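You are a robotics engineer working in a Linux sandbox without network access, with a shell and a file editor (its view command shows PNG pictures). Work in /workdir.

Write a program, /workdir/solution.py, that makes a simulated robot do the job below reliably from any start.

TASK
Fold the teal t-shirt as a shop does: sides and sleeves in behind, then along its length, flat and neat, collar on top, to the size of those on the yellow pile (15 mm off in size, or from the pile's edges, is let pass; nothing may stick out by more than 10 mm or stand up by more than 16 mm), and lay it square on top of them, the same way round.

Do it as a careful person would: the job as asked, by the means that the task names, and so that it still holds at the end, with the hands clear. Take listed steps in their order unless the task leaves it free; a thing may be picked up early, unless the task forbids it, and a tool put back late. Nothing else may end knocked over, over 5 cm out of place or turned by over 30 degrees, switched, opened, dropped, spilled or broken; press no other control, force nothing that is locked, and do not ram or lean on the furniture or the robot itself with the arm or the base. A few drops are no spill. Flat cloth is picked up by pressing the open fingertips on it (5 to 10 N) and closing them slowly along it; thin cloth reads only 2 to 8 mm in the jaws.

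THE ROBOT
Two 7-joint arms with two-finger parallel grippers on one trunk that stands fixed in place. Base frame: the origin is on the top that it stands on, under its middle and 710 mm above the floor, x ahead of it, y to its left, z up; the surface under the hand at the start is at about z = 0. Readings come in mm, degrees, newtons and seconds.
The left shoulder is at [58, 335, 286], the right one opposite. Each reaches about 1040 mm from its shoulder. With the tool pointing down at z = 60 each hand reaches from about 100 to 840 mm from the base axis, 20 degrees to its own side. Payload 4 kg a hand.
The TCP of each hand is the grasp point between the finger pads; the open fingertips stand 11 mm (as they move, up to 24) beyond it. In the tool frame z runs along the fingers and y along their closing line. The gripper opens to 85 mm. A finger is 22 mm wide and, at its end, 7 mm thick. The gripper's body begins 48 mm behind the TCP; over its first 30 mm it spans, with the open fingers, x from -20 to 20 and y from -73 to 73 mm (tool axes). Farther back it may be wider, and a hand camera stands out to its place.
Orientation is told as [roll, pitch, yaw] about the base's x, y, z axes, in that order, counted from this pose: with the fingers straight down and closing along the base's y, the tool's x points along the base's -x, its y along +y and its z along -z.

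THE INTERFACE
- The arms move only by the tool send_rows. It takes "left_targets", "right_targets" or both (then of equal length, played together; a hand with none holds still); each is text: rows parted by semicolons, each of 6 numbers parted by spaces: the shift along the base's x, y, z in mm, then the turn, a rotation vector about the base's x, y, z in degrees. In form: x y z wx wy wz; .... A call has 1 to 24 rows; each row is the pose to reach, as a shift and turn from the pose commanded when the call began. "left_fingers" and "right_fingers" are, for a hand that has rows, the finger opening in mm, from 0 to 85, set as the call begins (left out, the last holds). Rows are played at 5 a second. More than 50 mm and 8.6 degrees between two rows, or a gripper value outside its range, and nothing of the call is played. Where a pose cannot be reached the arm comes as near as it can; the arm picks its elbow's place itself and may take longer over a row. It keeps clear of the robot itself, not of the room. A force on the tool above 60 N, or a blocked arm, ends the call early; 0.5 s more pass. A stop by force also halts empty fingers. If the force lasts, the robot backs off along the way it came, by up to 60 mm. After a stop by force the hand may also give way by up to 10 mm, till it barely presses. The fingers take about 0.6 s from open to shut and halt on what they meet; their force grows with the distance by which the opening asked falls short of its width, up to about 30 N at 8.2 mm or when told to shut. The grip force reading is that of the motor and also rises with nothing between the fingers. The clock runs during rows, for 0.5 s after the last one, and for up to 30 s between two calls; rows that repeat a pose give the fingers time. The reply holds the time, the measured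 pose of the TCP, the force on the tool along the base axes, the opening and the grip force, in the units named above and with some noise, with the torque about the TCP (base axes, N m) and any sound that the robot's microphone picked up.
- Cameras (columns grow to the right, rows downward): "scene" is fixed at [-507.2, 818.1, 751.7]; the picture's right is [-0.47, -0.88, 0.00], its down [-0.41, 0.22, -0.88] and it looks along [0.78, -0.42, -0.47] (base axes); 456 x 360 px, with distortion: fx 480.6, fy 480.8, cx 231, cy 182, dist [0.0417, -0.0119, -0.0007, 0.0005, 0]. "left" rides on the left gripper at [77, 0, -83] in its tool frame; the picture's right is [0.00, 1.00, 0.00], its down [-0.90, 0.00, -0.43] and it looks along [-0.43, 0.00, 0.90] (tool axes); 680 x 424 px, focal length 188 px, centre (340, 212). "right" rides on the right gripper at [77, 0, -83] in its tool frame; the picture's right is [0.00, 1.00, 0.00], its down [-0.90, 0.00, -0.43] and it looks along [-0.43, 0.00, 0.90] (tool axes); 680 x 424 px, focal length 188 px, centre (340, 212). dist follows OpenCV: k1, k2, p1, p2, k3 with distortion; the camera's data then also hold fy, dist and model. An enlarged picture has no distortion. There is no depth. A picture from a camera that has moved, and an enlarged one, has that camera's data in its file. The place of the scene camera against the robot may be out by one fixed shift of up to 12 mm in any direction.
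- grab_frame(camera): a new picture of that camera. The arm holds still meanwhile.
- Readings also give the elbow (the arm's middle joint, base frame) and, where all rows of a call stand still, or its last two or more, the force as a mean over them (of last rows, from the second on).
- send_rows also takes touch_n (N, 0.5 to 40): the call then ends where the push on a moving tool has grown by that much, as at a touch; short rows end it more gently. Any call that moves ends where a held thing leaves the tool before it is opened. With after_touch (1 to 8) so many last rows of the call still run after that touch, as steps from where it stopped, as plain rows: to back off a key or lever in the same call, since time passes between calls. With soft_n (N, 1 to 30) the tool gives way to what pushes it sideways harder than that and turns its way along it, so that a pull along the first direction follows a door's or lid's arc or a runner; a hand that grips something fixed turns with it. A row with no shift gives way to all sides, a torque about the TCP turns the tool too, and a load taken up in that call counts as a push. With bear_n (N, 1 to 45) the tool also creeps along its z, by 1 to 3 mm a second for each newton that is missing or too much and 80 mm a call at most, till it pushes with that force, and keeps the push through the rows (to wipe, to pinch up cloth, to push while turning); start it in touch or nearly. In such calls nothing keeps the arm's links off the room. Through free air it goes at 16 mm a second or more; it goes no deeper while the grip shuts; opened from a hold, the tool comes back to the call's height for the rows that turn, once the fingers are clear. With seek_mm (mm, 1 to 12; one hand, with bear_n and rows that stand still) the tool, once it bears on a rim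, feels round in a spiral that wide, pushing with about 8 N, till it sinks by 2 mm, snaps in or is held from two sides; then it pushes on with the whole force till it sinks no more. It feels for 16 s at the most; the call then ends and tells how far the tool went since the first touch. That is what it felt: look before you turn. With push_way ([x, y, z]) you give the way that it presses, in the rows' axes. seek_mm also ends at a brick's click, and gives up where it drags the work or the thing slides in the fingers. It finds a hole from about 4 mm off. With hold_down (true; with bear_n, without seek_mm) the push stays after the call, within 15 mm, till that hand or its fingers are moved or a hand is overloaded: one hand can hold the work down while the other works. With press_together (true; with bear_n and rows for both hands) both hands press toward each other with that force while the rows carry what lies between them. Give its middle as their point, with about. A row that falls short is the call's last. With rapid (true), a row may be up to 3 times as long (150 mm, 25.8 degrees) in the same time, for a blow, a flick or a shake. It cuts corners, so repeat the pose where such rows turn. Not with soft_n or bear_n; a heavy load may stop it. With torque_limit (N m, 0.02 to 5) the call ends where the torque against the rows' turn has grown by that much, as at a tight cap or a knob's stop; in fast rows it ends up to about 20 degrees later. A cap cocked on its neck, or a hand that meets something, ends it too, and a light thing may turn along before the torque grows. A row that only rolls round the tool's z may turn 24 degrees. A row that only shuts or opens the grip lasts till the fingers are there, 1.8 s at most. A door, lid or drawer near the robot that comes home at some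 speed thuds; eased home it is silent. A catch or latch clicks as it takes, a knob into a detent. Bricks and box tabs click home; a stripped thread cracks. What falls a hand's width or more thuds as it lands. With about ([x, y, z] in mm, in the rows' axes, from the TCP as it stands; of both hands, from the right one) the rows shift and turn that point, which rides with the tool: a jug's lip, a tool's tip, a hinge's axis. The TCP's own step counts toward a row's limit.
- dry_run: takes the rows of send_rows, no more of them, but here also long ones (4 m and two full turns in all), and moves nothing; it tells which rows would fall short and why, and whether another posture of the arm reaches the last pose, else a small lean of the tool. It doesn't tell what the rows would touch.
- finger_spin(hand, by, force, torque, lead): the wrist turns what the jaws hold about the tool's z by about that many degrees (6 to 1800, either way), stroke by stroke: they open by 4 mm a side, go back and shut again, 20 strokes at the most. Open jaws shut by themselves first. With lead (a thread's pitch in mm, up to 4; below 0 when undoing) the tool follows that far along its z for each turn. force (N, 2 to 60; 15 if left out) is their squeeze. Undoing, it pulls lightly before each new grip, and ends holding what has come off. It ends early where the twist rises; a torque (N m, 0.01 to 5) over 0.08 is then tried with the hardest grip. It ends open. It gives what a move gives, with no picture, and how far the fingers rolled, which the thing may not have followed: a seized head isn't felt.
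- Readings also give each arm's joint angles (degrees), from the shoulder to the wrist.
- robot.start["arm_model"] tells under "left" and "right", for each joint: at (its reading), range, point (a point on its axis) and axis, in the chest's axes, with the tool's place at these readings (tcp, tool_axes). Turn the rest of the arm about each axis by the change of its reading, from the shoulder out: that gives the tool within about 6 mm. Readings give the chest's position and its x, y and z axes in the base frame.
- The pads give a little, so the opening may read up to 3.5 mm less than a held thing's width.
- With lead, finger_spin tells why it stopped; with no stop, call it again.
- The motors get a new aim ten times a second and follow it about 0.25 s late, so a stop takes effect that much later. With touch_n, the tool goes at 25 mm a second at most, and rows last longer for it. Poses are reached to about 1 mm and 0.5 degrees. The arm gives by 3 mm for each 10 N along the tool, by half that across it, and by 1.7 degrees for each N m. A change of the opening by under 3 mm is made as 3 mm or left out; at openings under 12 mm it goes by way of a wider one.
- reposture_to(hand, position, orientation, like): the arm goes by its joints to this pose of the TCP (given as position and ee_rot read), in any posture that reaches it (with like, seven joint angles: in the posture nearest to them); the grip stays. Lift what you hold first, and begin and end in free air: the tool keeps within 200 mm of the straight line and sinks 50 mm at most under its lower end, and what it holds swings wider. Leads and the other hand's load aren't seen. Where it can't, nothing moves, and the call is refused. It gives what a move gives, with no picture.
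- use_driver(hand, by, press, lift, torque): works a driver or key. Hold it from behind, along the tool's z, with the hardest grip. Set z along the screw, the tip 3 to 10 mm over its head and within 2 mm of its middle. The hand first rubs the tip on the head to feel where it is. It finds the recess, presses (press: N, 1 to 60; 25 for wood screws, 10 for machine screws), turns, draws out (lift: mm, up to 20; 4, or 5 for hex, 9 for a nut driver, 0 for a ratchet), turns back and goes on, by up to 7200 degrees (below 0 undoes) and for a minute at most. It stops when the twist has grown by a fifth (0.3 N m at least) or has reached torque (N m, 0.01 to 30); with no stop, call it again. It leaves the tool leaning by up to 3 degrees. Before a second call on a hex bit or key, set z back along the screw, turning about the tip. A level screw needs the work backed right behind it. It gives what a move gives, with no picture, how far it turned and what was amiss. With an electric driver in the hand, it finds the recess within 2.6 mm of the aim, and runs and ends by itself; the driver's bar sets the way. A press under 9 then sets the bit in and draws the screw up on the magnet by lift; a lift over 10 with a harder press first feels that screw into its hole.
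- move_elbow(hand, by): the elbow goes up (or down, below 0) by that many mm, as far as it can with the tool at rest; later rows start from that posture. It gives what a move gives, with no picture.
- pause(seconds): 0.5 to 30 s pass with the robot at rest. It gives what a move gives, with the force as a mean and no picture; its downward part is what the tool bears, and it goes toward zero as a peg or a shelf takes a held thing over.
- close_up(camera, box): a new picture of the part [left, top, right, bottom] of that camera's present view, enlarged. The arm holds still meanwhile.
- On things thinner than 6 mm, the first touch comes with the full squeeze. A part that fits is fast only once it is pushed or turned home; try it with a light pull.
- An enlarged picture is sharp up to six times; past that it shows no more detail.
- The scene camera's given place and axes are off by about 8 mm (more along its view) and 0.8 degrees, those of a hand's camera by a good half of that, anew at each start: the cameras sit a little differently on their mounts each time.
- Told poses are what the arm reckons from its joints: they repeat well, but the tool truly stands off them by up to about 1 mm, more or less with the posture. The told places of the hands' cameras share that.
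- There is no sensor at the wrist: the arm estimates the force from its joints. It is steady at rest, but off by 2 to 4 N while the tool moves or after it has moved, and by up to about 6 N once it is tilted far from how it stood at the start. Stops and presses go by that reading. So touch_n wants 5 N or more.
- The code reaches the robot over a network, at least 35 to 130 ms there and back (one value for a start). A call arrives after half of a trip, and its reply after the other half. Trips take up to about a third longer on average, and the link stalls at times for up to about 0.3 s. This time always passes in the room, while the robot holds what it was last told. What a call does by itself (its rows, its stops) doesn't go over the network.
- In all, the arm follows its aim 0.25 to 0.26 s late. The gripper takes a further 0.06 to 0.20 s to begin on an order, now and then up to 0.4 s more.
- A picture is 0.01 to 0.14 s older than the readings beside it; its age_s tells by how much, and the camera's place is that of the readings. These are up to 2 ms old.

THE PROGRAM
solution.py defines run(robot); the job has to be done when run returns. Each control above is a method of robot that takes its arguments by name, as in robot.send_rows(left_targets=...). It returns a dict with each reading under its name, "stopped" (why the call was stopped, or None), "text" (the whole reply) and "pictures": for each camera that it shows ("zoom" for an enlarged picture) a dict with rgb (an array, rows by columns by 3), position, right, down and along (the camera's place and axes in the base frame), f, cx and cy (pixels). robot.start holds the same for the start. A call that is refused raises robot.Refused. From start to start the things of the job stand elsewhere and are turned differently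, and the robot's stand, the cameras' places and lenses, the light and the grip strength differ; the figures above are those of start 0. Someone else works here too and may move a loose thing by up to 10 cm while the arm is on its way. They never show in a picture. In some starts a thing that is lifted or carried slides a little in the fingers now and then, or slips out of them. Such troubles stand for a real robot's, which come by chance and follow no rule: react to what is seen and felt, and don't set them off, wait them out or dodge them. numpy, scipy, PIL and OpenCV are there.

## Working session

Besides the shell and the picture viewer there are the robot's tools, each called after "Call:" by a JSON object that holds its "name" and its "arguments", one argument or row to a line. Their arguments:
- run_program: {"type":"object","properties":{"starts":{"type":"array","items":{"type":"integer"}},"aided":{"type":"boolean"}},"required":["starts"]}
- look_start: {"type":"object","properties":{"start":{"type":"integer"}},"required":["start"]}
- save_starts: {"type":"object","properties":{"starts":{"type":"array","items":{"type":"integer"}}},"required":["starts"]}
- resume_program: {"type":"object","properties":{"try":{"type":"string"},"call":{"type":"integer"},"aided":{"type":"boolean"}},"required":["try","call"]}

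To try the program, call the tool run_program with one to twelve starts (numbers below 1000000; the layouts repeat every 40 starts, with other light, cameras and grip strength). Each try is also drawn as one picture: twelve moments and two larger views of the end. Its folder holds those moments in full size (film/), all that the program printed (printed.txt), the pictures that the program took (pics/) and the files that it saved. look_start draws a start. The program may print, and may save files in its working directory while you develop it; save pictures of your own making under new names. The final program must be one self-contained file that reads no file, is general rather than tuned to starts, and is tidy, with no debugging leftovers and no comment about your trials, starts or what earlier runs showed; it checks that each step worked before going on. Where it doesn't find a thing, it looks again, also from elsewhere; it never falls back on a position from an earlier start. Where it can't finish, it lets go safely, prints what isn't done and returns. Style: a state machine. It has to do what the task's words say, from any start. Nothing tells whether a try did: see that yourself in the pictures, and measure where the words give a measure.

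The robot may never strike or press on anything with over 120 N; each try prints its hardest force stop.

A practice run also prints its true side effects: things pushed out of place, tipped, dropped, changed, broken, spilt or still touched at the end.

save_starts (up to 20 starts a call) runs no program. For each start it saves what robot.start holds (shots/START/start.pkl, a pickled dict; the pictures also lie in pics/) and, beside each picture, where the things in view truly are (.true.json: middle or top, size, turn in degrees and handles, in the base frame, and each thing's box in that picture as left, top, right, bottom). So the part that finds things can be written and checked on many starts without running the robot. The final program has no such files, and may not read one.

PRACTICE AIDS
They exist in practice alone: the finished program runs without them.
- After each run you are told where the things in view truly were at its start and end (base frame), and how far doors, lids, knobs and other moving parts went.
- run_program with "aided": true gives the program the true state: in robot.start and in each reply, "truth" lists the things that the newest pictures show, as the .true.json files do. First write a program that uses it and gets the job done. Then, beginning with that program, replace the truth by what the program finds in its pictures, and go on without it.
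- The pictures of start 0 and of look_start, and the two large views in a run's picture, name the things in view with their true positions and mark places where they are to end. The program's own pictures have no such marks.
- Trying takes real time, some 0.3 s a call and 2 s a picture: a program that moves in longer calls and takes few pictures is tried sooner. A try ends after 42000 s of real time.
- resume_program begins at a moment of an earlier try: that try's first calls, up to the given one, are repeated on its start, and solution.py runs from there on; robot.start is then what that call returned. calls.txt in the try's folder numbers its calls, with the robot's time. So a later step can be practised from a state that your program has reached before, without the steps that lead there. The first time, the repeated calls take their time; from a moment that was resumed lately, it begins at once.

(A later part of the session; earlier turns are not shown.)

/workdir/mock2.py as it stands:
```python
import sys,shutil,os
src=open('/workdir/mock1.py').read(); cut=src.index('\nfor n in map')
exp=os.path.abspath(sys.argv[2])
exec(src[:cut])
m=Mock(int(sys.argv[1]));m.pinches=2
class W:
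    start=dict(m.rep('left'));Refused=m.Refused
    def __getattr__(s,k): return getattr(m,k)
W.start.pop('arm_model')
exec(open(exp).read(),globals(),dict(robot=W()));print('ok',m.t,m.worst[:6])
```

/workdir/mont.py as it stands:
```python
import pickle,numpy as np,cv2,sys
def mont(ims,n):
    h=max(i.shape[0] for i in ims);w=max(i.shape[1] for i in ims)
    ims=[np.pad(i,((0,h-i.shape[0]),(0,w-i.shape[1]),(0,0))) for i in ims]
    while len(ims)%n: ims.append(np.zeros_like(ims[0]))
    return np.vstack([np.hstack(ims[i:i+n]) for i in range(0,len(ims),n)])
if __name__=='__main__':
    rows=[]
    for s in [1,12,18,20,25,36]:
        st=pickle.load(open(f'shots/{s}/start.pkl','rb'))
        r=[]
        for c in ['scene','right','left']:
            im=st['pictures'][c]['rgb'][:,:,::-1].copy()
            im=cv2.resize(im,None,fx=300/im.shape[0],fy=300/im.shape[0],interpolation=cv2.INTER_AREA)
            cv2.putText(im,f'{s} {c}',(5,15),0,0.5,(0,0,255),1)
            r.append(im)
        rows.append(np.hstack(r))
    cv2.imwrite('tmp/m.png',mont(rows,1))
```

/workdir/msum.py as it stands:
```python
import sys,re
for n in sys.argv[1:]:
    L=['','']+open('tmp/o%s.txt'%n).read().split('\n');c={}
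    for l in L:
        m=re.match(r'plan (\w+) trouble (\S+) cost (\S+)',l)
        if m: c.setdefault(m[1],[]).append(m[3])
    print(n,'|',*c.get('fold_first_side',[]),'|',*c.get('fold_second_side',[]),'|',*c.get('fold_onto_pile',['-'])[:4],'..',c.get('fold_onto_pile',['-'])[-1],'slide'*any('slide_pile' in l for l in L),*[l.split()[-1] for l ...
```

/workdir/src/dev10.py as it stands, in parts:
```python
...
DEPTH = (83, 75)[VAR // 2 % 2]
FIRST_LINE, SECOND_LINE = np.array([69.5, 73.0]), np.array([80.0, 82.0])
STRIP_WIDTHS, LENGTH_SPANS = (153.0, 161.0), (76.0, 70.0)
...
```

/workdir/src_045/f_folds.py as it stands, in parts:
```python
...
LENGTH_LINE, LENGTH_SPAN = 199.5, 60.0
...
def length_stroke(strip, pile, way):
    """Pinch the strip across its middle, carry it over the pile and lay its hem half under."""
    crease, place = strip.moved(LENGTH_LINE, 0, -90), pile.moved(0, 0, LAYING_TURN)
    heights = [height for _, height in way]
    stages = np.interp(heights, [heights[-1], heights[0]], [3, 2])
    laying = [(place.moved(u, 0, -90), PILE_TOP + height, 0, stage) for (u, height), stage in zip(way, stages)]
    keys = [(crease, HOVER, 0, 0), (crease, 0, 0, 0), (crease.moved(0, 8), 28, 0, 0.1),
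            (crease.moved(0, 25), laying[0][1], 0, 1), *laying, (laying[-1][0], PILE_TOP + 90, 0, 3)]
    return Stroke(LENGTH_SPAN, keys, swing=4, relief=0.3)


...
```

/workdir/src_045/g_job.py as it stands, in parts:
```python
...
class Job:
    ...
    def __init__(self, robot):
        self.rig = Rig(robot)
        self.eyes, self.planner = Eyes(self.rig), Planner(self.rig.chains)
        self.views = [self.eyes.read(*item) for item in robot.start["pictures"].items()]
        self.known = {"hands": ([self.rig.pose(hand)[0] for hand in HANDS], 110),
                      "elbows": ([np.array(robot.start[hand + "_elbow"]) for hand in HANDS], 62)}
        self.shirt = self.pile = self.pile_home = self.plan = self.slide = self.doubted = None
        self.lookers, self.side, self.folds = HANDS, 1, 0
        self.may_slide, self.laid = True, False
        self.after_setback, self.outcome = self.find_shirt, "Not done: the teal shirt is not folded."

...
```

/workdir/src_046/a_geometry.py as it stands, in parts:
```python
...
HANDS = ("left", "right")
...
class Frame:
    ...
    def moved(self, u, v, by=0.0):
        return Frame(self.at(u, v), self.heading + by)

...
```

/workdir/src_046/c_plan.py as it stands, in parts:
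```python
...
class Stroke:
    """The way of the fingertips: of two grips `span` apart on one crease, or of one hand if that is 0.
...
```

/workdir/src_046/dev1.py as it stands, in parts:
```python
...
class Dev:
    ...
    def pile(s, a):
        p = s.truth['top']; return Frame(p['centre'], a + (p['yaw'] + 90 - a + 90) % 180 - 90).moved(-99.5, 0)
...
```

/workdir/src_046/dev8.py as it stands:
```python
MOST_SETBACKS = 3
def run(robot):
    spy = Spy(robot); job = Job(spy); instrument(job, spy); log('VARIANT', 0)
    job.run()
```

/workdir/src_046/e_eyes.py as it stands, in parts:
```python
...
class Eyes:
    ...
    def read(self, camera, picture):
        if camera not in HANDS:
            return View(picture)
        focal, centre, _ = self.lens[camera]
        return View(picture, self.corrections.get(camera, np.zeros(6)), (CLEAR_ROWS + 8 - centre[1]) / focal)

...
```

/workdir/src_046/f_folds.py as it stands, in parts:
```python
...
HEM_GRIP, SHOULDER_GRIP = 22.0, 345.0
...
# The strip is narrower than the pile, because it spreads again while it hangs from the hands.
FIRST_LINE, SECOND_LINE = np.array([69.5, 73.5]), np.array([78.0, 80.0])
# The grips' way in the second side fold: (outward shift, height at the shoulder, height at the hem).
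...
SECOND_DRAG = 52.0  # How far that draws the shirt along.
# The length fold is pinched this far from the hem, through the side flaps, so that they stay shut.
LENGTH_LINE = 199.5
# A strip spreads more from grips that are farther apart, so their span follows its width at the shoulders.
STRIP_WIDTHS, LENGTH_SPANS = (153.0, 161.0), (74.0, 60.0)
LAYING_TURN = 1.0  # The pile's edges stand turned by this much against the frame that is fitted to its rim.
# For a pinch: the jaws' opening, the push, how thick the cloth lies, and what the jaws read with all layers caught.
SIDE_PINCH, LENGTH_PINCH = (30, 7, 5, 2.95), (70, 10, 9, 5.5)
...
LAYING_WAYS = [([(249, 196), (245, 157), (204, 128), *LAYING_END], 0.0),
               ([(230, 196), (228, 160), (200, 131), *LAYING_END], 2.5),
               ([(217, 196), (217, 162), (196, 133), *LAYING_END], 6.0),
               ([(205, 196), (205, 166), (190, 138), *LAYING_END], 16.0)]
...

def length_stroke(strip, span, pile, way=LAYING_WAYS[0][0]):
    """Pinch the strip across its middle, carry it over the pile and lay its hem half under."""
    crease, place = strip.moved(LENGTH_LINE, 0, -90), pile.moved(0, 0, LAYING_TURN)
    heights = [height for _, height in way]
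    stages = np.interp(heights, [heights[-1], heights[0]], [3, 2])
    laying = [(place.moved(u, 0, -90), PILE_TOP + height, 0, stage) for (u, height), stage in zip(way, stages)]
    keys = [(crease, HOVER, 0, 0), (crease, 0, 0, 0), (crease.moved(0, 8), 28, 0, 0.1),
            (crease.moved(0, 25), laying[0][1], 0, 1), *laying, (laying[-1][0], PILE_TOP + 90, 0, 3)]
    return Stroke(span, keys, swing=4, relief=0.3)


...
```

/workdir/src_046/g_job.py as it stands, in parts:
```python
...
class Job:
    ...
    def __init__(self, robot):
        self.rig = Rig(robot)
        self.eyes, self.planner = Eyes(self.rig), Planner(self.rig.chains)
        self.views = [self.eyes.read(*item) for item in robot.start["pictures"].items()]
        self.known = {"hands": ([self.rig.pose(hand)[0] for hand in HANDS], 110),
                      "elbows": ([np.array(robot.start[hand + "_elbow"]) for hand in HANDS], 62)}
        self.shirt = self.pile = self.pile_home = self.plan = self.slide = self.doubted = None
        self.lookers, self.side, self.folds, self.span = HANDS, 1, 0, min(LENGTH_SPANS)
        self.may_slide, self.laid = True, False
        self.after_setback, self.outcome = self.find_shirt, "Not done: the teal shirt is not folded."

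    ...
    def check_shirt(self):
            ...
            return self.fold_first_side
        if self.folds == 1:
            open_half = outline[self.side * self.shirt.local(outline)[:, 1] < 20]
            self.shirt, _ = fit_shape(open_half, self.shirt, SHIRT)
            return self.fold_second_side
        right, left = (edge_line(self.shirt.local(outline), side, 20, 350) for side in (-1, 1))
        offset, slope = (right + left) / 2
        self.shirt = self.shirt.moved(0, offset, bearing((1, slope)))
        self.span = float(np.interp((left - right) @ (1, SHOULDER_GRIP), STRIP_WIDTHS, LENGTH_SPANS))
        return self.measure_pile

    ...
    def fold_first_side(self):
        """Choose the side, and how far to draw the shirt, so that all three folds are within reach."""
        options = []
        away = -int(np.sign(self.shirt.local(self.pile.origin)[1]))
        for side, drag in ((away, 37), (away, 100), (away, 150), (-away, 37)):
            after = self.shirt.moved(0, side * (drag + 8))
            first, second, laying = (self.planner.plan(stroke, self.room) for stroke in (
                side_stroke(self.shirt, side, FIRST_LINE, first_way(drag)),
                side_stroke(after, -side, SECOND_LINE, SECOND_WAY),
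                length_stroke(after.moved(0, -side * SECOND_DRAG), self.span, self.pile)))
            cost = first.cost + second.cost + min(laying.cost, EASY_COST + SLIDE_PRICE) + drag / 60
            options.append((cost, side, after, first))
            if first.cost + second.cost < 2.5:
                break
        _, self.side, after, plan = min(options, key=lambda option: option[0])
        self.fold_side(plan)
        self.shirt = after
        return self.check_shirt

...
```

```bash
cd /workdir; cat fin.py; ls runs | tail -30; cat wid.py | head -60
```

```text
# fin.py run-glob...   independent end measurement for clean runs: calibrate the hand camera on the TRUE flat shirt, then rectify the last picture in the TRUE pile frame
import sys,glob,json,cv2,numpy as np,os
from scipy import optimize
import sol as S
from mont import mont
import lay
ROWS=[]
ENDS={2300:(-58,190,-33),2303:(-81,149,-42),2304:(420,657,-89),2311:(171,587,-58),2313:(176,643,-64),2286:(181,660,-67),2295:(256,557,-56),2287:(264,656,-87),2297:(282,640,-83),2060:(-58,190,-33),2063:(-81,149,-42),2064:(418,655,-89),2071:(172,586,-59),2073:(180,642,-65),2046:(182,659,-67),2055:(255,556,-57)}
def load(f):
    p=json.load(open(f[:-4]+'.json'));p['rgb']=cv2.imread(f)[:,:,::-1];return p
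def measure(d,piles={}):
    n=int(d.split('start')[-1]);o,a,pc,b=lay.layout(n);shirt=S.Frame(o,a)
    if n in ENDS: pc=np.array([*ENDS[n][:2],0]); b=ENDS[n][2]+90
    fs=sorted(f for f in glob.glob(d+'/pics/*.png') if 'scene' not in f);hand='left' if 'left' in fs[-1] else 'right'
    sl=(S.CLEAR_ROWS+8-212)/188
    sight=[]
    for f in fs:
        if hand not in f or os.path.basename(f).startswith('000'): continue
        v=S.View(load(f),clear_slope=sl);out,seen=S.trace(v,S.Sheet(shirt,(-130,-370),(530,370),3,1.5),S.TEAL)
        if len(out)>200 and seen>0.8 and np.mean(np.abs(S.distances(shirt.local(out),S.SHIRT))<14)>0.85: sight.append((v,out))
    rays=[(out[::3]-v.eye)@v.axes for v,out in sight]
    def mis(x):
        e=[x/[3,3,3,.3,.3,.3]]
        for (v,out),own in zip(sight,rays):
            eye,ax=v.corrected(x);w=own@ax.T;P=eye+w*(3-eye[2])/w[:,2:]
            e.append(.4*S.distances(shirt.local(P),S.SHIRT))
        return np.concatenate(e)
    corr=optimize.least_squares(mis,np.full(6,.01),loss='soft_l1').x
    v=S.View(load(fs[-1]),corr,sl);pile=S.Frame(pc,b)
    sh=S.Sheet(pile,(-140,-135),(140,135),54,0.7);px,_=v.project(sh.points)
    im=cv2.remap(np.ascontiguousarray(load(fs[-1])['rgb'][:,:,::-1]),px.astype('f4'),None,cv2.INTER_CUBIC)[::-1,::-1].copy()
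    cv2.rectangle(im,(int(45/.7),int(40.5/.7)),(int(225/.7),int(239.5/.7)),(0,0,255),1)
    out,seen=S.trace(v,S.Sheet(pile,(-250,-250),(250,250),54,1),S.TEAL);P=pile.local(out)[:,:2]
    lo=np.array([-99.5,-90])-P.min(0);hi=P.max(0)-[99.5,90]
    w=[np.ptp(P[np.abs(P[:,0]-u)<4,1]) for u in (-70,-30,10,50,75)]
    print(n,'views',len(sight),'crease %+.0f collar %+.0f right %+.0f left %+.0f | dlen %+.0f dwid %+.0f'%(lo[0],hi[0],lo[1],hi[1],lo[0]+hi[0],lo[1]+hi[1]),'widths',np.round(w),'|',open(d+'/printed.txt').read().strip()[-32:])
    def side(sg,u): q=P[np.abs(P[:,0]-u)<4,1]; return q.max() if sg>0 else q.min()
    c=P[(P[:,0]<-80)&(np.abs(P[:,1])<55)];ang=-np.degrees(np.polyfit(c[:,1],c[:,0],1)[0])
    (cx,cy),(w1,w2),th=cv2.minAreaRect(P.astype('f4'));th=(th+45)%90-45
    ROWS.append([n,len(sight),lo[0],hi[0],lo[1],hi[1],side(-1,-70),side(1,-70),side(-1,60),side(1,60),ang,th])
    cv2.putText(im,str(n),(5,15),0,.5,(0,0,255),1);return im
if __name__=='__main__':
    ims=[measure(d) for g in sys.argv[1:] for d in sorted(glob.glob('runs/'+g))]
    cv2.imwrite('tmp/m.png',mont(ims,4))
    R=np.array([r for r in ROWS if r[1]]);np.set_printoptions(suppress=True,linewidth=160,precision=1)
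    print('n views crease collar right left | R,L at crease | R,L at shoulder | crease angle, rect angle');print(R);print(R.mean(0)[2:]);print(R.std(0)[2:])
045_start2212
045_start2213
045_start2222
045_start2227
045_start2238
045_start2261
046_start2286
046_start2287
046_start2295
046_start2297
046_start2300
046_start2301
046_start2303
046_start2304
046_start2311
046_start2313
046_start2316
047_start2284
048_start2321
048_start2328
048_start2330
048_start2362
048_start2369
048_start2372
048_start2405
048_start2418
048_start2427
048_start2451
048_start2459
048_start2465
import sys,glob,json,cv2,numpy as np,os,pickle
from scipy import optimize
import sol as S
from mont import mont
import lay
from fin import load
sl=(S.CLEAR_ROWS+8-212)/188
def study(d):
    n=int(d.split('start')[-1]);o,a,pc,b=lay.layout(n);shirt=S.Frame(o,a);pile=S.Frame(pc,b)
    fs=sorted(f for f in glob.glob(d+'/pics/*.png') if ('left' in f or 'right' in f) and not os.path.basename(f).startswith('000'))
    corr={}
    for hand in S.HANDS:
        sight=[]
        for f in fs:
            if hand not in f: continue
            v=S.View(load(f),clear_slope=sl);out,seen=S.trace(v,S.Sheet(shirt,(-130,-370),(530,370),3,1.5),S.TEAL)
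            if len(out)>200 and seen>0.8 and np.mean(np.abs(S.distances(shirt.local(out),S.SHIRT))<14)>0.85: sight.append((v,out))
        if len(sight)<2: continue
        rays=[(out[::3]-v.eye)@v.axes for v,out in sight]
        def mis(x):
            e=[x/[3,3,3,.3,.3,.3]]
            for (v,out),own in zip(sight,rays):
                eye,ax=v.corrected(x);w=own@ax.T;P=eye+w*(3-eye[2])/w[:,2:]
                e.append(.4*S.distances(shirt.local(P),S.SHIRT))
            return np.concatenate(e)
        corr[hand]=optimize.least_squares(mis,np.full(6,.01),loss='soft_l1').x
    res={}
    for f in fs:
        hand='left' if 'left' in f else 'right'
        if hand not in corr: continue
        v=S.View(load(f),corr[hand],sl)
        if v.eye[2]<250: continue
        out,seen=S.trace(v,S.Sheet(shirt,(-200,-420),(600,420),7,1.5),S.TEAL)
        if seen<.8 or len(out)<200: continue
        sheet=S.Sheet(shirt,(-200,-420),(600,420),6,5);votes=S.evidence([v],sheet,S.TEAL)
        forms=[S.SHIRT,S.HALF_FOLDED[-1],S.STRIP];m=[S.best_match(votes,sheet,fo,range(-40,41,4)) for fo in forms];k=int(np.argmax([x[2] for x in m]))
        if m[k][2]<.8 or k==0: continue
        fr,_=S.fit_shape(out,m[k][0],forms[k])
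        if k==1: fr,_=S.fit_shape(out[-fr.local(out)[:,1]<20],fr,S.SHIRT)
        P=fr.local(out)
        if k==1: res[1]=[P[np.abs(P[:,0]-u)<6,1].min() for u in (30,200,350)]
        else: res[2]=[np.ptp(P[np.abs(P[:,0]-u)<6,1]) for u in (30,200,350)]
    f=fs[-1];hand='left' if 'left' in f else 'right'
    if hand in corr:
        v=S.View(load(f),corr[hand],sl);out,seen=S.trace(v,S.Sheet(pile,(-250,-250),(250,250),54,1),S.TEAL);P=pile.local(out)
        res[3]=[np.ptp(P[np.abs(P[:,0]+70)<4,1]),np.ptp(P[:,1])]
    return n,res
R=[]
for g in sys.argv[1:]:
  for d in sorted(glob.glob('runs/'+g)):
    try: n,r=study(d)
    except Exception as e: print(d,e);continue
    if len(r)==3: R.append([n,*r[1],*r[2],*r[3]])
R=np.array(R);np.set_printoptions(suppress=True,linewidth=160,precision=1);print(R);print(R.mean(0),R.std(0),sep='\n');np.set_printoptions(precision=2);print(np.corrcoef(R.T)[1:,1:])
```

```bash
cd /workdir; python - <<'E'
import re
p='src/f_folds.py';s=open(p).read()
s=s.replace("np.array([69.5, 73.5]), np.array([78.0, 80.0])","np.array([69.5, 73.0]), np.array([80.0, 82.0])")
s=s.replace("""LENGTH_LINE = 199.5
# A strip spreads more from grips that are farther apart, so their span follows its width at the shoulders.
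STRIP_WIDTHS, LENGTH_SPANS = (153.0, 161.0), (74.0, 60.0)
LAYING_TURN = 1.0  # The pile's edges stand turned by this much against the frame that is fitted to its rim.
""","""LENGTH_LINE, LENGTH_SPAN = 199.5, 72.0
CREASE_TURN = 1.2  # The hem half strays toward the side that was folded second; the crease is turned against that.
LAYING_TURN = 0.7  # The pile's edges stand turned by this much against the frame that is fitted to its rim.
""")
s=s.replace("def length_stroke(strip, span, pile, way=LAYING_WAYS[0][0]):","def length_stroke(strip, first_side, pile, way=LAYING_WAYS[0][0]):")
s=s.replace("strip.moved(LENGTH_LINE, 0, -90), pile.moved(0, 0, LAYING_TURN)","strip.moved(LENGTH_LINE, 0, first_side * CREASE_TURN - 90), pile.moved(0, 0, LAYING_TURN)")
s=s.replace("return Stroke(span, keys, swing=4, relief=0.3)","return Stroke(LENGTH_SPAN, keys, swing=4, relief=0.3)")
open(p,'w').write(s)
p='src/g_job.py';s=open(p).read()
s=s.replace("self.lookers, self.side, self.folds, self.span = HANDS, 1, 0, min(LENGTH_SPANS)","self.lookers, self.side, self.folds = HANDS, 1, 0")
s=s.replace("        self.span = float(np.interp((left - right) @ (1, SHOULDER_GRIP), STRIP_WIDTHS, LENGTH_SPANS))\n","")
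s=s.replace("length_stroke(after.moved(0, -side * SECOND_DRAG), self.span, self.pile)","length_stroke(after.moved(0, -side * SECOND_DRAG), side, self.pile)")
s=s.replace("self.span","self.side")
open(p,'w').write(s)
E
grep -n "length_stroke\|span" src/g_job.py src/f_folds.py src/devbase.py src/dev8.py; ./build.sh g_job.py devbase.py dev8.py; cat mall.sh; time ./mall.sh 1 12; python msum.py 1 12
```

```text
src/g_job.py:254:                length_stroke(after.moved(0, -side * SECOND_DRAG), side, self.pile)))
src/g_job.py:273:            plan = self.planner.plan(length_stroke(self.shirt, self.side, self.pile, way), self.room)
src/g_job.py:290:            self.pile, stroke = pile, length_stroke(self.shirt, self.side, pile, way)
src/g_job.py:350:                length_stroke(self.shirt, self.side, pile),
src/f_folds.py:50:def length_stroke(strip, first_side, pile, way=LAYING_WAYS[0][0]):
#!/bin/bash
printf '%s\n' "$@" | xargs -P2 -I{} sh -c 'OMP_NUM_THREADS=1 V=1 timeout 900 python mock1.py {} 2>&1 | grep -v "^     \|^rows\|^post\|^   T\|^  shirt" > tmp/o{}.txt'
1 | 0.0 0.0 2.0 | 0.0 | 2.3 .. 2.3  ["Not done: the folded shirt is 20 mm off the pile's outline."] cpu 44 t 165 21 
12 | 1.6 0.2 2.3 | 0.2 | 2.4 .. 2.4  ["Not done: the folded shirt is 19 mm off the pile's outline."] cpu 46 t 150 18 
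real	0m46.232s
user	1m25.834s
sys	0m3.215s
```

```bash
cd /workdir; ./mall.sh 20 24; python msum.py 20 24; ./build.sh g_job.py; cp solution.py sol.py; awk 'length>120' solution.py; python -m pyflakes solution.py 2>&1 | head; python -c "import solution"; rm -rf src_049; cp -r src src_049; wc solution.py
```

```text
20 | 0.4 0.5 41.5 | 0.5 | 41.3 29.3 17.9 15.5 .. 4.5  ["Not done: the folded shirt is 19 mm off the pile's outline."] cpu 88 t 186 25 bad 1 [('rows', 114, 11, 0)]
24 | 0.8 0.7 58.8 | 0.7 | 64.9 54.1 52.2 49.7 .. 5.5 slide ["Not done: the folded shirt is 20 mm off the pile's outline."] cpu 138 t 192 24 
python3.13: No module named pyflakes
 1260  7692 65553 solution.py
```

```bash
cd /workdir; grep -n "bad" mock1.py mock2.py msum.py | head
```

```text
mock1.py:67:    print(n,'cpu %.0f'%(time.time()-t),'t %.0f'%m.t,'repostures',m.moves,'bad',len(m.worst),m.worst[::max(1,len(m.worst)//4)],flush=True)
msum.py:7:    print(n,'|',*c.get('fold_first_side',[]),'|',*c.get('fold_second_side',[]),'|',*c.get('fold_onto_pile',['-'])[:4],'..',c.get('fold_onto_pile',['-'])[-1],'slide'*any('slide_pile' in l for l in L),*[l.split()[-1] for l in L if l.startswith('  route') and float(l.split()[-1])>4][:8],sorted({l[:70] for l in L if l.startswith(('SETB','Not','Trace'))}) or '',re.sub(r'^\d+ | repostures|bad 0 \[\]','',L[-2])[:110])
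```

Call:
{"name": "run_program", "arguments": {
  "starts": [2500,2503,2504,2511,2513,2486,2495,2487,2497,2501,2483,2494]
}}

```text
start 2500: the program ran to its end; ended at 280 s after 96 calls; force stops 0; side effects: none; picture: runs/049_start2500/film.png
truly, at the start (base frame, mm): teal t-shirt middle [262.0, -28.0, 2.0], its own corners (two of the hem, then the upper outer ends) [[20.0, -106.0, 2.0], [264.0, -282.0, 2.0], [508.0, -81.0, 3.0], [135.0, 189.0, 3.0]], the middle of its top edge [368.0, 118.0, 2.0], 100% lying open; window handle middle [489.0, 357.0, 367.0], turned to 0.0 degrees (shut 0.0, open 90.0); yellow shampoo bar box middle [476.0, -292.0, 15.0], turned -48.0 degrees; green curl butter jar middle [417.0, -361.0, 21.0], turned -52.0 degrees; purple scalp oil box middle [580.0, -283.0, 17.0], turned -43.0 degrees; silver edge balm tin middle [527.0, -371.0, 14.0], turned -36.0 degrees; pink hair mask jar middle [463.0, -435.0, 21.0], turned -41.0 degrees
truly, at the end (base frame, mm): teal t-shirt middle [-61.0, 185.0, 52.0], its own corners (two of the hem, then the upper outer ends) [[-46.0, 289.0, 52.0], [13.0, 250.0, 50.0], [-52.0, 247.0, 49.0], [-5.0, 187.0, 55.0]], the middle of its top edge [-15.0, 265.0, 49.0], 28% lying open; folded yellow t-shirt middle [-58.0, 190.0, 30.0], turned -33.0 degrees; folded yellow t-shirt middle [-68.0, 190.0, 10.0], turned -36.0 degrees; window handle middle [489.0, 357.0, 367.0], turned to 0.0 degrees (shut 0.0, open 90.0)
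truly, parts that move: window handle turns from 0 (shut) to 90 (open) degrees: 0 at the start, 0 to 0 on the way, 0 at the end
The teal shirt lies folded on the yellow pile, within 7 mm of its outline.

start 2503: the program ran to its end; ended at 269 s after 97 calls; force stops 0; side effects: none; picture: runs/049_start2503/film.png
truly, at the start (base frame, mm): teal t-shirt middle [289.0, 7.0, 2.0], its own corners (two of the hem, then the upper outer ends) [[44.0, -63.0, 2.0], [282.0, -248.0, 2.0], [532.0, -54.0, 3.0], [168.0, 227.0, 3.0]], the middle of its top edge [399.0, 149.0, 2.0], 100% lying open; window handle middle [489.0, 357.0, 367.0], turned to 0.0 degrees (shut 0.0, open 90.0); yellow shampoo bar box middle [476.0, -292.0, 15.0], turned -48.0 degrees; purple scalp oil box middle [580.0, -283.0, 17.0], turned -43.0 degrees; green curl butter jar middle [417.0, -361.0, 21.0], turned -52.0 degrees; silver edge balm tin middle [527.0, -371.0, 14.0], turned -36.0 degrees; pink hair mask jar middle [463.0, -435.0, 21.0], turned -41.0 degrees
truly, at the end (base frame, mm): teal t-shirt middle [-83.0, 138.0, 52.0], its own corners (two of the hem, then the upper outer ends) [[-31.0, 227.0, 51.0], [-6.0, 190.0, 50.0], [-46.0, 192.0, 49.0], [-26.0, 125.0, 56.0]], the middle of its top edge [-24.0, 208.0, 54.0], 27% lying open; folded yellow t-shirt middle [-81.0, 149.0, 30.0], turned -42.0 degrees; folded yellow t-shirt middle [-88.0, 148.0, 10.0], turned -44.0 degrees
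truly, parts that move: window handle turns from 0 (shut) to 90 (open) degrees: 0 at the start, 0 to 0 on the way, 0 at the end; brown carton left bottom flap turns from 90 (shut) to 0 (open) degrees: 0 at the start, 0 to 0 on the way, 0 at the end
The teal shirt lies folded on the yellow pile, within 9 mm of its outline.

start 2504: the program ran to its end; ended at 317 s after 103 calls; force stops 0; side effects: none; picture: runs/049_start2504/film.png
truly, at the start (base frame, mm): teal t-shirt middle [380.0, 290.0, 2.0], its own corners (two of the hem, then the upper outer ends) [[165.0, 426.0, 2.0], [186.0, 126.0, 3.0], [497.0, 68.0, 3.0], [465.0, 527.0, 3.0]], the middle of its top edge [560.0, 303.0, 2.0], 100% lying open; folded yellow t-shirt middle [420.0, 664.0, 30.0], turned -92.0 degrees; folded yellow t-shirt middle [414.0, 669.0, 10.0], turned -95.0 degrees; yellow shampoo bar box middle [330.0, -93.0, 15.0], turned -93.0 degrees; green curl butter jar middle [240.0, -100.0, 21.0], turned -97.0 degrees; purple scalp oil box middle [410.0, -160.0, 17.0], turned -88.0 degrees; silver edge balm tin middle [310.0, -185.0, 14.0], turned -81.0 degrees; pink hair mask jar middle [220.0, -185.0, 21.0], turned -86.0 degrees; brown carton left top flap middle [395.0, -340.0, 10.0], turned to 0.0 degrees (shut 90.0, open 0.0); window handle middle [799.0, 356.0, 367.0], turned to 0.0 degrees (shut 0.0, open 90.0); brown carton left wall middle [310.0, -340.0, 10.0], turned to 2.0 degrees (shut 90.0, open 0.0)
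truly, at the end (base frame, mm): teal t-shirt middle [417.0, 659.0, 51.0], its own corners (two of the hem, then the upper outer ends) [[523.0, 708.0, 52.0], [510.0, 634.0, 51.0], [478.0, 678.0, 46.0], [440.0, 605.0, 56.0]], the middle of its top edge [509.0, 657.0, 50.0], 28% lying open; window handle middle [799.0, 356.0, 367.0], turned to 0.0 degrees (shut 0.0, open 90.0); folded yellow t-shirt middle [419.0, 656.0, 30.0], turned -90.0 degrees; folded yellow t-shirt middle [413.0, 658.0, 10.0], turned -92.0 degrees
truly, parts that move: brown carton left top flap turns from 90 (shut) to 0 (open) degrees: 0 at the start, 0 to 0 on the way, 0 at the end; window handle turns from 0 (shut) to 90 (open) degrees: 0 at the start, 0 to 0 on the way, 0 at the end; brown carton left wall turns from 90 (shut) to 0 (open) degrees: 2 at the start, 2 to 2 on the way, 2 at the end
The teal shirt lies folded on the yellow pile, within 8 mm of its outline.

start 2511: the program ran to its end; ended at 347 s after 113 calls; force stops 0; side effects: none; picture: runs/049_start2511/film.png
truly, at the start (base frame, mm): teal t-shirt middle [338.0, 252.0, 2.0], its own corners (two of the hem, then the upper outer ends) [[130.0, 399.0, 2.0], [136.0, 98.0, 2.0], [443.0, 24.0, 3.0], [434.0, 484.0, 3.0]], the middle of its top edge [518.0, 255.0, 2.0], 100% lying open; yellow shampoo bar box middle [330.0, -93.0, 15.0], turned -93.0 degrees; green curl butter jar middle [240.0, -100.0, 21.0], turned -97.0 degrees; purple scalp oil box middle [410.0, -160.0, 17.0], turned -88.0 degrees; silver edge balm tin middle [310.0, -185.0, 14.0], turned -81.0 degrees; folded yellow t-shirt middle [166.0, 595.0, 30.0], turned -61.0 degrees; pink hair mask jar middle [220.0, -185.0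, 21.0], turned -86.0 degrees; folded yellow t-shirt middle [157.0, 596.0, 10.0], turned -64.0 degrees
truly, at the end (base frame, mm): teal t-shirt middle [165.0, 585.0, 52.0], its own corners (two of the hem, then the upper outer ends) [[239.0, 655.0, 55.0], [243.0, 629.0, 56.0], [217.0, 629.0, 60.0], [210.0, 553.0, 56.0]], the middle of its top edge [246.0, 630.0, 59.0], 28% lying open; folded yellow t-shirt middle [173.0, 587.0, 30.0], turned -59.0 degrees; folded yellow t-shirt middle [166.0, 582.0, 10.0], turned -61.0 degrees
truly, parts that move: brown carton left bottom flap turns from 90 (shut) to 0 (open) degrees: 0 at the start, 0 to 0 on the way, 0 at the end; brown carton left top flap turns from 90 (shut) to 0 (open) degrees: 0 at the start, 0 to 0 on the way, 0 at the end; brown carton left wall turns from 90 (shut) to 0 (open) degrees: 2 at the start, 2 to 2 on the way, 2 at the end
The teal shirt lies folded on the yellow pile, within 13 mm of its outline.

start 2513: the program ran to its end; ended at 348 s after 106 calls; force stops 0; side effects: none; picture: runs/049_start2513/film.png
truly, at the start (base frame, mm): teal t-shirt middle [408.0, 294.0, 2.0], its own corners (two of the hem, then the upper outer ends) [[202.0, 443.0, 2.0], [204.0, 142.0, 2.0], [511.0, 65.0, 3.0], [507.0, 525.0, 3.0]], the middle of its top edge [588.0, 295.0, 2.0], 100% lying open; yellow shampoo bar box middle [330.0, -43.0, 15.0], turned -93.0 degrees; green curl butter jar middle [240.0, -50.0, 21.0], turned -97.0 degrees; purple scalp oil box middle [410.0, -110.0, 17.0], turned -88.0 degrees; folded yellow t-shirt middle [175.0, 650.0, 30.0], turned -67.0 degrees; silver edge balm tin middle [310.0, -135.0, 14.0], turned -81.0 degrees; folded yellow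 t-shirt middle [167.0, 656.0, 10.0], turned -69.0 degrees; pink hair mask jar middle [220.0, -135.0, 21.0], turned -86.0 degrees
truly, at the end (base frame, mm): teal t-shirt middle [167.0, 641.0, 52.0], its own corners (two of the hem, then the upper outer ends) [[242.0, 706.0, 55.0], [263.0, 665.0, 52.0], [209.0, 687.0, 51.0], [214.0, 601.0, 58.0]], the middle of its top edge [251.0, 680.0, 54.0], 27% lying open; folded yellow t-shirt middle [177.0, 643.0, 30.0], turned -66.0 degrees; folded yellow t-shirt middle [172.0, 642.0, 10.0], turned -69.0 degrees
truly, parts that move: window handle turns from 0 (shut) to 90 (open) degrees: 0 at the start, 0 to 0 on the way, 0 at the end
The teal shirt lies folded on the yellow pile, within 4 mm of its outline.

start 2486: the program ran to its end; ended at 358 s after 108 calls; force stops 0; side effects: none; picture: runs/049_start2486/film.png
truly, at the start (base frame, mm): teal t-shirt middle [373.0, 279.0, 2.0], its own corners (two of the hem, then the upper outer ends) [[155.0, 410.0, 2.0], [183.0, 111.0, 2.0], [495.0, 59.0, 3.0], [452.0, 518.0, 3.0]], the middle of its top edge [552.0, 296.0, 2.0], 100% lying open; window handle middle [749.0, 406.0, 367.0], turned to 0.0 degrees (shut 0.0, open 90.0); yellow shampoo bar box middle [280.0, -43.0, 15.0], turned -93.0 degrees; purple scalp oil box middle [360.0, -110.0, 17.0], turned -88.0 degrees; green curl butter jar middle [190.0, -50.0, 21.0], turned -97.0 degrees; silver edge balm tin middle [260.0, -135.0, 14.0], turned -81.0 degrees; folded yellow t-shirt middle [179.0, 667.0, 30.0], turned -69.0 degrees; pink hair mask jar middle [170.0, -135.0, 21.0], turned -86.0 degrees; folded yellow t-shirt middle [171.0, 673.0, 10.0], turned -72.0 degrees
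truly, at the end (base frame, mm): teal t-shirt middle [171.0, 661.0, 52.0], its own corners (two of the hem, then the upper outer ends) [[252.0, 716.0, 56.0], [258.0, 694.0, 60.0], [185.0, 719.0, 50.0], [218.0, 622.0, 57.0]], the middle of its top edge [258.0, 695.0, 63.0], 26% lying open; window handle middle [749.0, 406.0, 367.0], turned to 0.0 degrees (shut 0.0, open 90.0); folded yellow t-shirt middle [182.0, 660.0, 30.0], turned -67.0 degrees; folded yellow t-shirt middle [178.0, 657.0, 10.0], turned -71.0 degrees
truly, parts that move: window handle turns from 0 (shut) to 90 (open) degrees: 0 at the start, 0 to 0 on the way, 0 at the end; brown carton left bottom flap turns from 90 (shut) to 0 (open) degrees: 0 at the start, 0 to 0 on the way, 0 at the end; brown carton left wall turns from 90 (shut) to 0 (open) degrees: 2 at the start, 2 to 2 on the way, 2 at the end
The teal shirt lies folded on the yellow pile, within 9 mm of its outline.

start 2495: the program ran to its end; ended at 345 s after 107 calls; force stops 0; side effects: none; picture: runs/049_start2495/film.png
truly, at the start (base frame, mm): teal t-shirt middle [354.0, 191.0, 2.0], its own corners (two of the hem, then the upper outer ends) [[123.0, 298.0, 2.0], [183.0, 3.0, 3.0], [498.0, -15.0, 3.0], [407.0, 436.0, 3.0]], the middle of its top edge [530.0, 226.0, 2.0], 100% lying open; folded yellow t-shirt middle [251.0, 563.0, 30.0], turned -60.0 degrees; folded yellow t-shirt middle [242.0, 563.0, 10.0], turned -62.0 degrees; yellow shampoo bar box middle [330.0, -143.0, 15.0], turned -93.0 degrees; green curl butter jar middle [240.0, -150.0, 21.0], turned -97.0 degrees; purple scalp oil box middle [410.0, -210.0, 17.0], turned -88.0 degrees; silver edge balm tin middle [310.0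, -235.0, 14.0], turned -81.0 degrees; pink hair mask jar middle [220.0, -235.0, 21.0], turned -86.0 degrees
truly, at the end (base frame, mm): teal t-shirt middle [249.0, 552.0, 52.0], its own corners (two of the hem, then the upper outer ends) [[318.0, 622.0, 56.0], [329.0, 599.0, 54.0], [284.0, 597.0, 56.0], [296.0, 539.0, 56.0]], the middle of its top edge [322.0, 613.0, 60.0], 29% lying open; folded yellow t-shirt middle [255.0, 554.0, 30.0], turned -55.0 degrees; folded yellow t-shirt middle [246.0, 548.0, 10.0], turned -57.0 degrees
truly, parts that move: window handle turns from 0 (shut) to 90 (open) degrees: 0 at the start, 0 to 0 on the way, 0 at the end; brown carton left bottom flap turns from 90 (shut) to 0 (open) degrees: 0 at the start, 0 to 0 on the way, 0 at the end; window sash turns from 0 (shut) to 80 (open) degrees: 0 at the start, 0 to 0 on the way, 0 at the end
The teal shirt lies folded on the yellow pile, within 6 mm of its outline.

start 2487: the program ran to its end; ended at 339 s after 106 calls; force stops 0; side effects: none; picture: runs/049_start2487/film.png
truly, at the start (base frame, mm): teal t-shirt middle [380.0, 340.0, 2.0], its own corners (two of the hem, then the upper outer ends) [[165.0, 476.0, 2.0], [186.0, 176.0, 3.0], [497.0, 117.0, 3.0], [465.0, 577.0, 3.0]], the middle of its top edge [560.0, 353.0, 2.0], 100% lying open; yellow shampoo bar box middle [330.0, -43.0, 15.0], turned -93.0 degrees; purple scalp oil box middle [410.0, -110.0, 17.0], turned -88.0 degrees; green curl butter jar middle [240.0, -50.0, 21.0], turned -97.0 degrees; silver edge balm tin middle [310.0, -135.0, 14.0], turned -81.0 degrees; pink hair mask jar middle [220.0, -135.0, 21.0], turned -86.0 degrees; folded yellow t-shirt middle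 [266.0, 667.0, 30.0], turned -88.0 degrees; folded yellow t-shirt middle [260.0, 671.0, 10.0], turned -90.0 degrees; brown carton left top flap middle [395.0, -290.0, 10.0], turned to 0.0 degrees (shut 90.0, open 0.0); brown carton left wall middle [310.0, -290.0, 10.0], turned to 2.0 degrees (shut 90.0, open 0.0)
truly, at the end (base frame, mm): teal t-shirt middle [258.0, 660.0, 52.0], its own corners (two of the hem, then the upper outer ends) [[345.0, 709.0, 51.0], [343.0, 649.0, 49.0], [314.0, 669.0, 46.0], [295.0, 612.0, 54.0]], the middle of its top edge [354.0, 675.0, 42.0], 27% lying open; folded yellow t-shirt middle [266.0, 656.0, 30.0], turned -85.0 degrees; folded yellow t-shirt middle [260.0, 654.0, 10.0], turned -89.0 degrees; window handle middle [799.0, 406.0, 367.0], turned to 0.0 degrees (shut 0.0, open 90.0)
truly, parts that move: brown carton left top flap turns from 90 (shut) to 0 (open) degrees: 0 at the start, 0 to 0 on the way, 0 at the end; brown carton left wall turns from 90 (shut) to 0 (open) degrees: 2 at the start, 2 to 2 on the way, 2 at the end; window handle turns from 0 (shut) to 90 (open) degrees: 0 at the start, 0 to 0 on the way, 0 at the end
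The teal shirt lies folded on the yellow pile, within 10 mm of its outline.

start 2497: the program ran to its end; ended at 346 s after 105 calls; force stops 0; side effects: none; picture: runs/049_start2497/film.png
truly, at the start (base frame, mm): teal t-shirt middle [363.0, 263.0, 2.0], its own corners (two of the hem, then the upper outer ends) [[147.0, 398.0, 2.0], [170.0, 98.0, 2.0], [481.0, 41.0, 3.0], [446.0, 500.0, 3.0]], the middle of its top edge [543.0, 277.0, 2.0], 100% lying open; folded yellow t-shirt middle [281.0, 648.0, 30.0], turned -84.0 degrees; folded yellow t-shirt middle [275.0, 654.0, 10.0], turned -87.0 degrees; yellow shampoo bar box middle [330.0, -93.0, 15.0], turned -93.0 degrees; green curl butter jar middle [240.0, -100.0, 21.0], turned -97.0 degrees; purple scalp oil box middle [410.0, -160.0, 17.0], turned -88.0 degrees; silver edge balm tin middle [310.0, -185.0, 14.0], turned -81.0 degrees; pink hair mask jar middle [220.0, -185.0, 21.0], turned -86.0 degrees; window handle middle [799.0, 356.0, 367.0], turned to 0.0 degrees (shut 0.0, open 90.0)
truly, at the end (base frame, mm): teal t-shirt middle [273.0, 640.0, 52.0], its own corners (two of the hem, then the upper outer ends) [[367.0, 670.0, 56.0], [355.0, 647.0, 60.0], [338.0, 658.0, 58.0], [307.0, 592.0, 57.0]], the middle of its top edge [365.0, 659.0, 60.0], 27% lying open; folded yellow t-shirt middle [282.0, 639.0, 30.0], turned -83.0 degrees; folded yellow t-shirt middle [276.0, 639.0, 10.0], turned -87.0 degrees; window handle middle [799.0, 356.0, 367.0], turned to 0.0 degrees (shut 0.0, open 90.0)
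truly, parts that move: window handle turns from 0 (shut) to 90 (open) degrees: 0 at the start, 0 to 0 on the way, 0 at the end
The teal shirt lies folded on the yellow pile, within 4 mm of its outline.

start 2501: the program ran to its end; ended at 261 s after 95 calls; force stops 0; side effects: none; picture: runs/049_start2501/film.png
truly, at the start (base frame, mm): teal t-shirt middle [283.0, -58.0, 2.0], its own corners (two of the hem, then the upper outer ends) [[82.0, 98.0, 2.0], [73.0, -203.0, 3.0], [377.0, -291.0, 3.0], [391.0, 169.0, 3.0]], the middle of its top edge [463.0, -64.0, 2.0], 100% lying open; window handle middle [749.0, 56.0, 367.0], turned to 0.0 degrees (shut 0.0, open 90.0); folded yellow t-shirt middle [281.0, 351.0, 30.0], turned -79.0 degrees; purple scalp oil box middle [360.0, -460.0, 17.0], turned -88.0 degrees; yellow shampoo bar box middle [280.0, -393.0, 15.0], turned -93.0 degrees; folded yellow t-shirt middle [274.0, 358.0, 10.0], turned -82.0 degrees; silver edge balm tin middle [260.0, -485.0, 14.0], turned -81.0 degrees
truly, at the end (base frame, mm): teal t-shirt middle [269.0, 351.0, 51.0], its own corners (two of the hem, then the upper outer ends) [[357.0, 417.0, 54.0], [370.0, 347.0, 50.0], [301.0, 401.0, 50.0], [303.0, 302.0, 54.0]], the middle of its top edge [362.0, 366.0, 49.0], 28% lying open; folded yellow t-shirt middle [281.0, 351.0, 30.0], turned -79.0 degrees; folded yellow t-shirt middle [274.0, 358.0, 10.0], turned -82.0 degrees
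truly, parts that move: window handle turns from 0 (shut) to 90 (open) degrees: 0 at the start, 0 to 0 on the way, 0 at the end
The teal shirt lies folded on the yellow pile, within 7 mm of its outline.

start 2483: the program ran to its end; ended at 252 s after 93 calls; force stops 0; side effects: none; picture: runs/049_start2483/film.png
truly, at the start (base frame, mm): teal t-shirt middle [380.0, 290.0, 2.0], its own corners (two of the hem, then the upper outer ends) [[165.0, 426.0, 2.0], [186.0, 126.0, 3.0], [497.0, 67.0, 3.0], [465.0, 527.0, 3.0]], the middle of its top edge [560.0, 303.0, 2.0], 100% lying open; yellow shampoo bar box middle [330.0, -93.0, 15.0], turned -93.0 degrees; purple scalp oil box middle [410.0, -160.0, 17.0], turned -88.0 degrees; folded yellow t-shirt middle [232.0, 642.0, 30.0], turned -88.0 degrees; green curl butter jar middle [240.0, -100.0, 21.0], turned -97.0 degrees; folded yellow t-shirt middle [227.0, 646.0, 10.0], turned -90.0 degrees; silver edge balm tin middle [310.0, -185.0, 14.0], turned -81.0 degrees; pink hair mask jar middle [220.0, -185.0, 21.0], turned -86.0 degrees
truly, at the end (base frame, mm): teal t-shirt middle [224.0, 644.0, 52.0], its own corners (two of the hem, then the upper outer ends) [[322.0, 678.0, 55.0], [317.0, 645.0, 55.0], [275.0, 681.0, 51.0], [254.0, 593.0, 56.0]], the middle of its top edge [317.0, 643.0, 60.0], 27% lying open; folded yellow t-shirt middle [232.0, 642.0, 30.0], turned -87.0 degrees; folded yellow t-shirt middle [227.0, 646.0, 10.0], turned -90.0 degrees
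The teal shirt lies folded on the yellow pile, within 2 mm of its outline.

start 2494: the program ran to its end; ended at 247 s after 92 calls; force stops 0; side effects: none; picture: runs/049_start2494/film.png
truly, at the start (base frame, mm): teal t-shirt middle [380.0, 190.0, 2.0], its own corners (two of the hem, then the upper outer ends) [[165.0, 326.0, 2.0], [186.0, 26.0, 3.0], [497.0, -32.0, 3.0], [465.0, 427.0, 3.0]], the middle of its top edge [560.0, 203.0, 2.0], 100% lying open; yellow shampoo bar box middle [330.0, -193.0, 15.0], turned -93.0 degrees; green curl butter jar middle [240.0, -200.0, 21.0], turned -97.0 degrees; folded yellow t-shirt middle [247.0, 512.0, 30.0], turned -89.0 degrees; purple scalp oil box middle [410.0, -260.0, 17.0], turned -88.0 degrees; folded yellow t-shirt middle [242.0, 516.0, 10.0], turned -91.0 degrees; silver edge balm tin middle [310.0, -285.0, 14.0], turned -81.0 degrees; pink hair mask jar middle [220.0, -285.0, 21.0], turned -86.0 degrees
truly, at the end (base frame, mm): teal t-shirt middle [239.0, 511.0, 52.0], its own corners (two of the hem, then the upper outer ends) [[335.0, 533.0, 55.0], [330.0, 507.0, 59.0], [300.0, 536.0, 55.0], [270.0, 461.0, 55.0]], the middle of its top edge [330.0, 516.0, 64.0], 27% lying open; folded yellow t-shirt middle [247.0, 512.0, 30.0], turned -89.0 degrees; folded yellow t-shirt middle [242.0, 516.0, 10.0], turned -91.0 degrees
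truly, parts that move: window handle turns from 0 (shut) to 90 (open) degrees: 0 at the start, 0 to 0 on the way, 0 at the end
The teal shirt lies folded on the yellow pile, within 7 mm of its outline.
```

```bash
cd /workdir; python - <<'E'
s=open('fin.py').read()
s=s.replace("ENDS={","ENDS={2500:(-58,190,-33),2503:(-81,149,-42),2504:(419,656,-90),2511:(173,587,-59),2513:(177,643,-66),2486:(182,660,-67),2495:(255,554,-55),2487:(266,656,-85),2497:(282,639,-83),2483:(232,642,-87),")
open('fin.py','w').write(s)
E
python fin.py '049*'
```

```text
2483 views 2 crease +2 collar +0 right +4 left -4 | dlen +2 dwid +0 widths [156. 161. 171. 179. 177.] | ile, within 2 mm of its outline.
2486 views 2 crease +1 collar +2 right -8 left -3 | dlen +2 dwid -11 widths [157. 161. 165. 168. 169.] | ile, within 9 mm of its outline.
2487 views 2 crease +7 collar +1 right -10 left +7 | dlen +7 dwid -3 widths [157. 160. 167. 174. 177.] | le, within 10 mm of its outline.
2494 views 2 crease +5 collar -3 right +8 left -5 | dlen +1 dwid +3 widths [155. 166. 176. 183. 177.] | ile, within 7 mm of its outline.
2495 views 2 crease +1 collar +0 right +7 left +2 | dlen +1 dwid +9 widths [169. 172. 182. 184. 180.] | ile, within 6 mm of its outline.
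2497 views 0 crease +1 collar -10 right +3 left -12 | dlen -10 dwid -9 widths [146. 155. 166. 170. 141.] | ile, within 4 mm of its outline.
2500 views 2 crease +1 collar +4 right +5 left +0 | dlen +5 dwid +5 widths [160. 168. 179. 183. 182.] | ile, within 7 mm of its outline.
2501 views 2 crease +5 collar -1 right -1 left +7 | dlen +3 dwid +6 widths [157. 165. 173. 184. 185.] | ile, within 7 mm of its outline.
2503 views 2 crease +5 collar -4 right +9 left -11 | dlen +0 dwid -2 widths [155. 164. 173. 176. 166.] | ile, within 9 mm of its outline.
2504 views 2 crease -4 collar +6 right +6 left +1 | dlen +2 dwid +7 widths [154. 163. 173. 183. 181.] | ile, within 8 mm of its outline.
2511 views 4 crease +5 collar -4 right +12 left -4 | dlen +0 dwid +8 widths [154. 165. 178. 186. 164.] | le, within 13 mm of its outline.
2513 views 3 crease +2 collar +0 right +2 left -4 | dlen +2 dwid -2 widths [154. 161. 168. 175. 176.] | ile, within 4 mm of its outline.
n views crease collar right left | R,L at crease | R,L at shoulder | crease angle, rect angle
[[2483.     2.     1.5    0.5    4.    -4.   -74.    82.   -94.    86.    -1.2   -1.1]
 [2486.     2.     0.5    1.5   -8.    -3.   -75.    82.   -82.    87.    -0.8    0. ]
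 [2487.     2.     6.5    0.5  -10.     7.   -72.    85.   -80.    96.     2.5    0. ]
 [2494.     2.     4.5   -3.5    8.    -5.   -77.    78.   -98.    85.     2.1    2.3]
 [2495.     2.     0.5    0.5    7.     2.   -79.    90.   -96.    88.    -0.4   -3.8]
 [2500.     2.     0.5    4.5    5.     0.   -78.    82.   -95.    90.     0.8    1.2]
 [2501.     2.     4.5   -1.5   -1.     7.   -76.    81.   -89.    96.     1.3    0. ]
 [2503.     2.     4.5   -4.5    9.   -11.   -79.    76.   -98.    76.    -3.7    0. ]
 [2504.     2.    -4.5    6.5    6.     1.   -67.    87.   -96.    90.    -1.6   -2.3]
 [2511.     4.     4.5   -4.5   12.    -4.   -71.    83.  -101.    83.    -0.1   -0.6]
 [2513.     3.     1.5    0.5    2.    -4.   -75.    79.   -91.    86.     2.1    0.6]]
[  2.2   0.    3.1  -1.3 -74.8  82.3 -92.7  87.5   0.1  -0.3]
[2.9 3.3 6.6 5.1 3.5 3.8 6.4 5.4 1.8 1.6]
```

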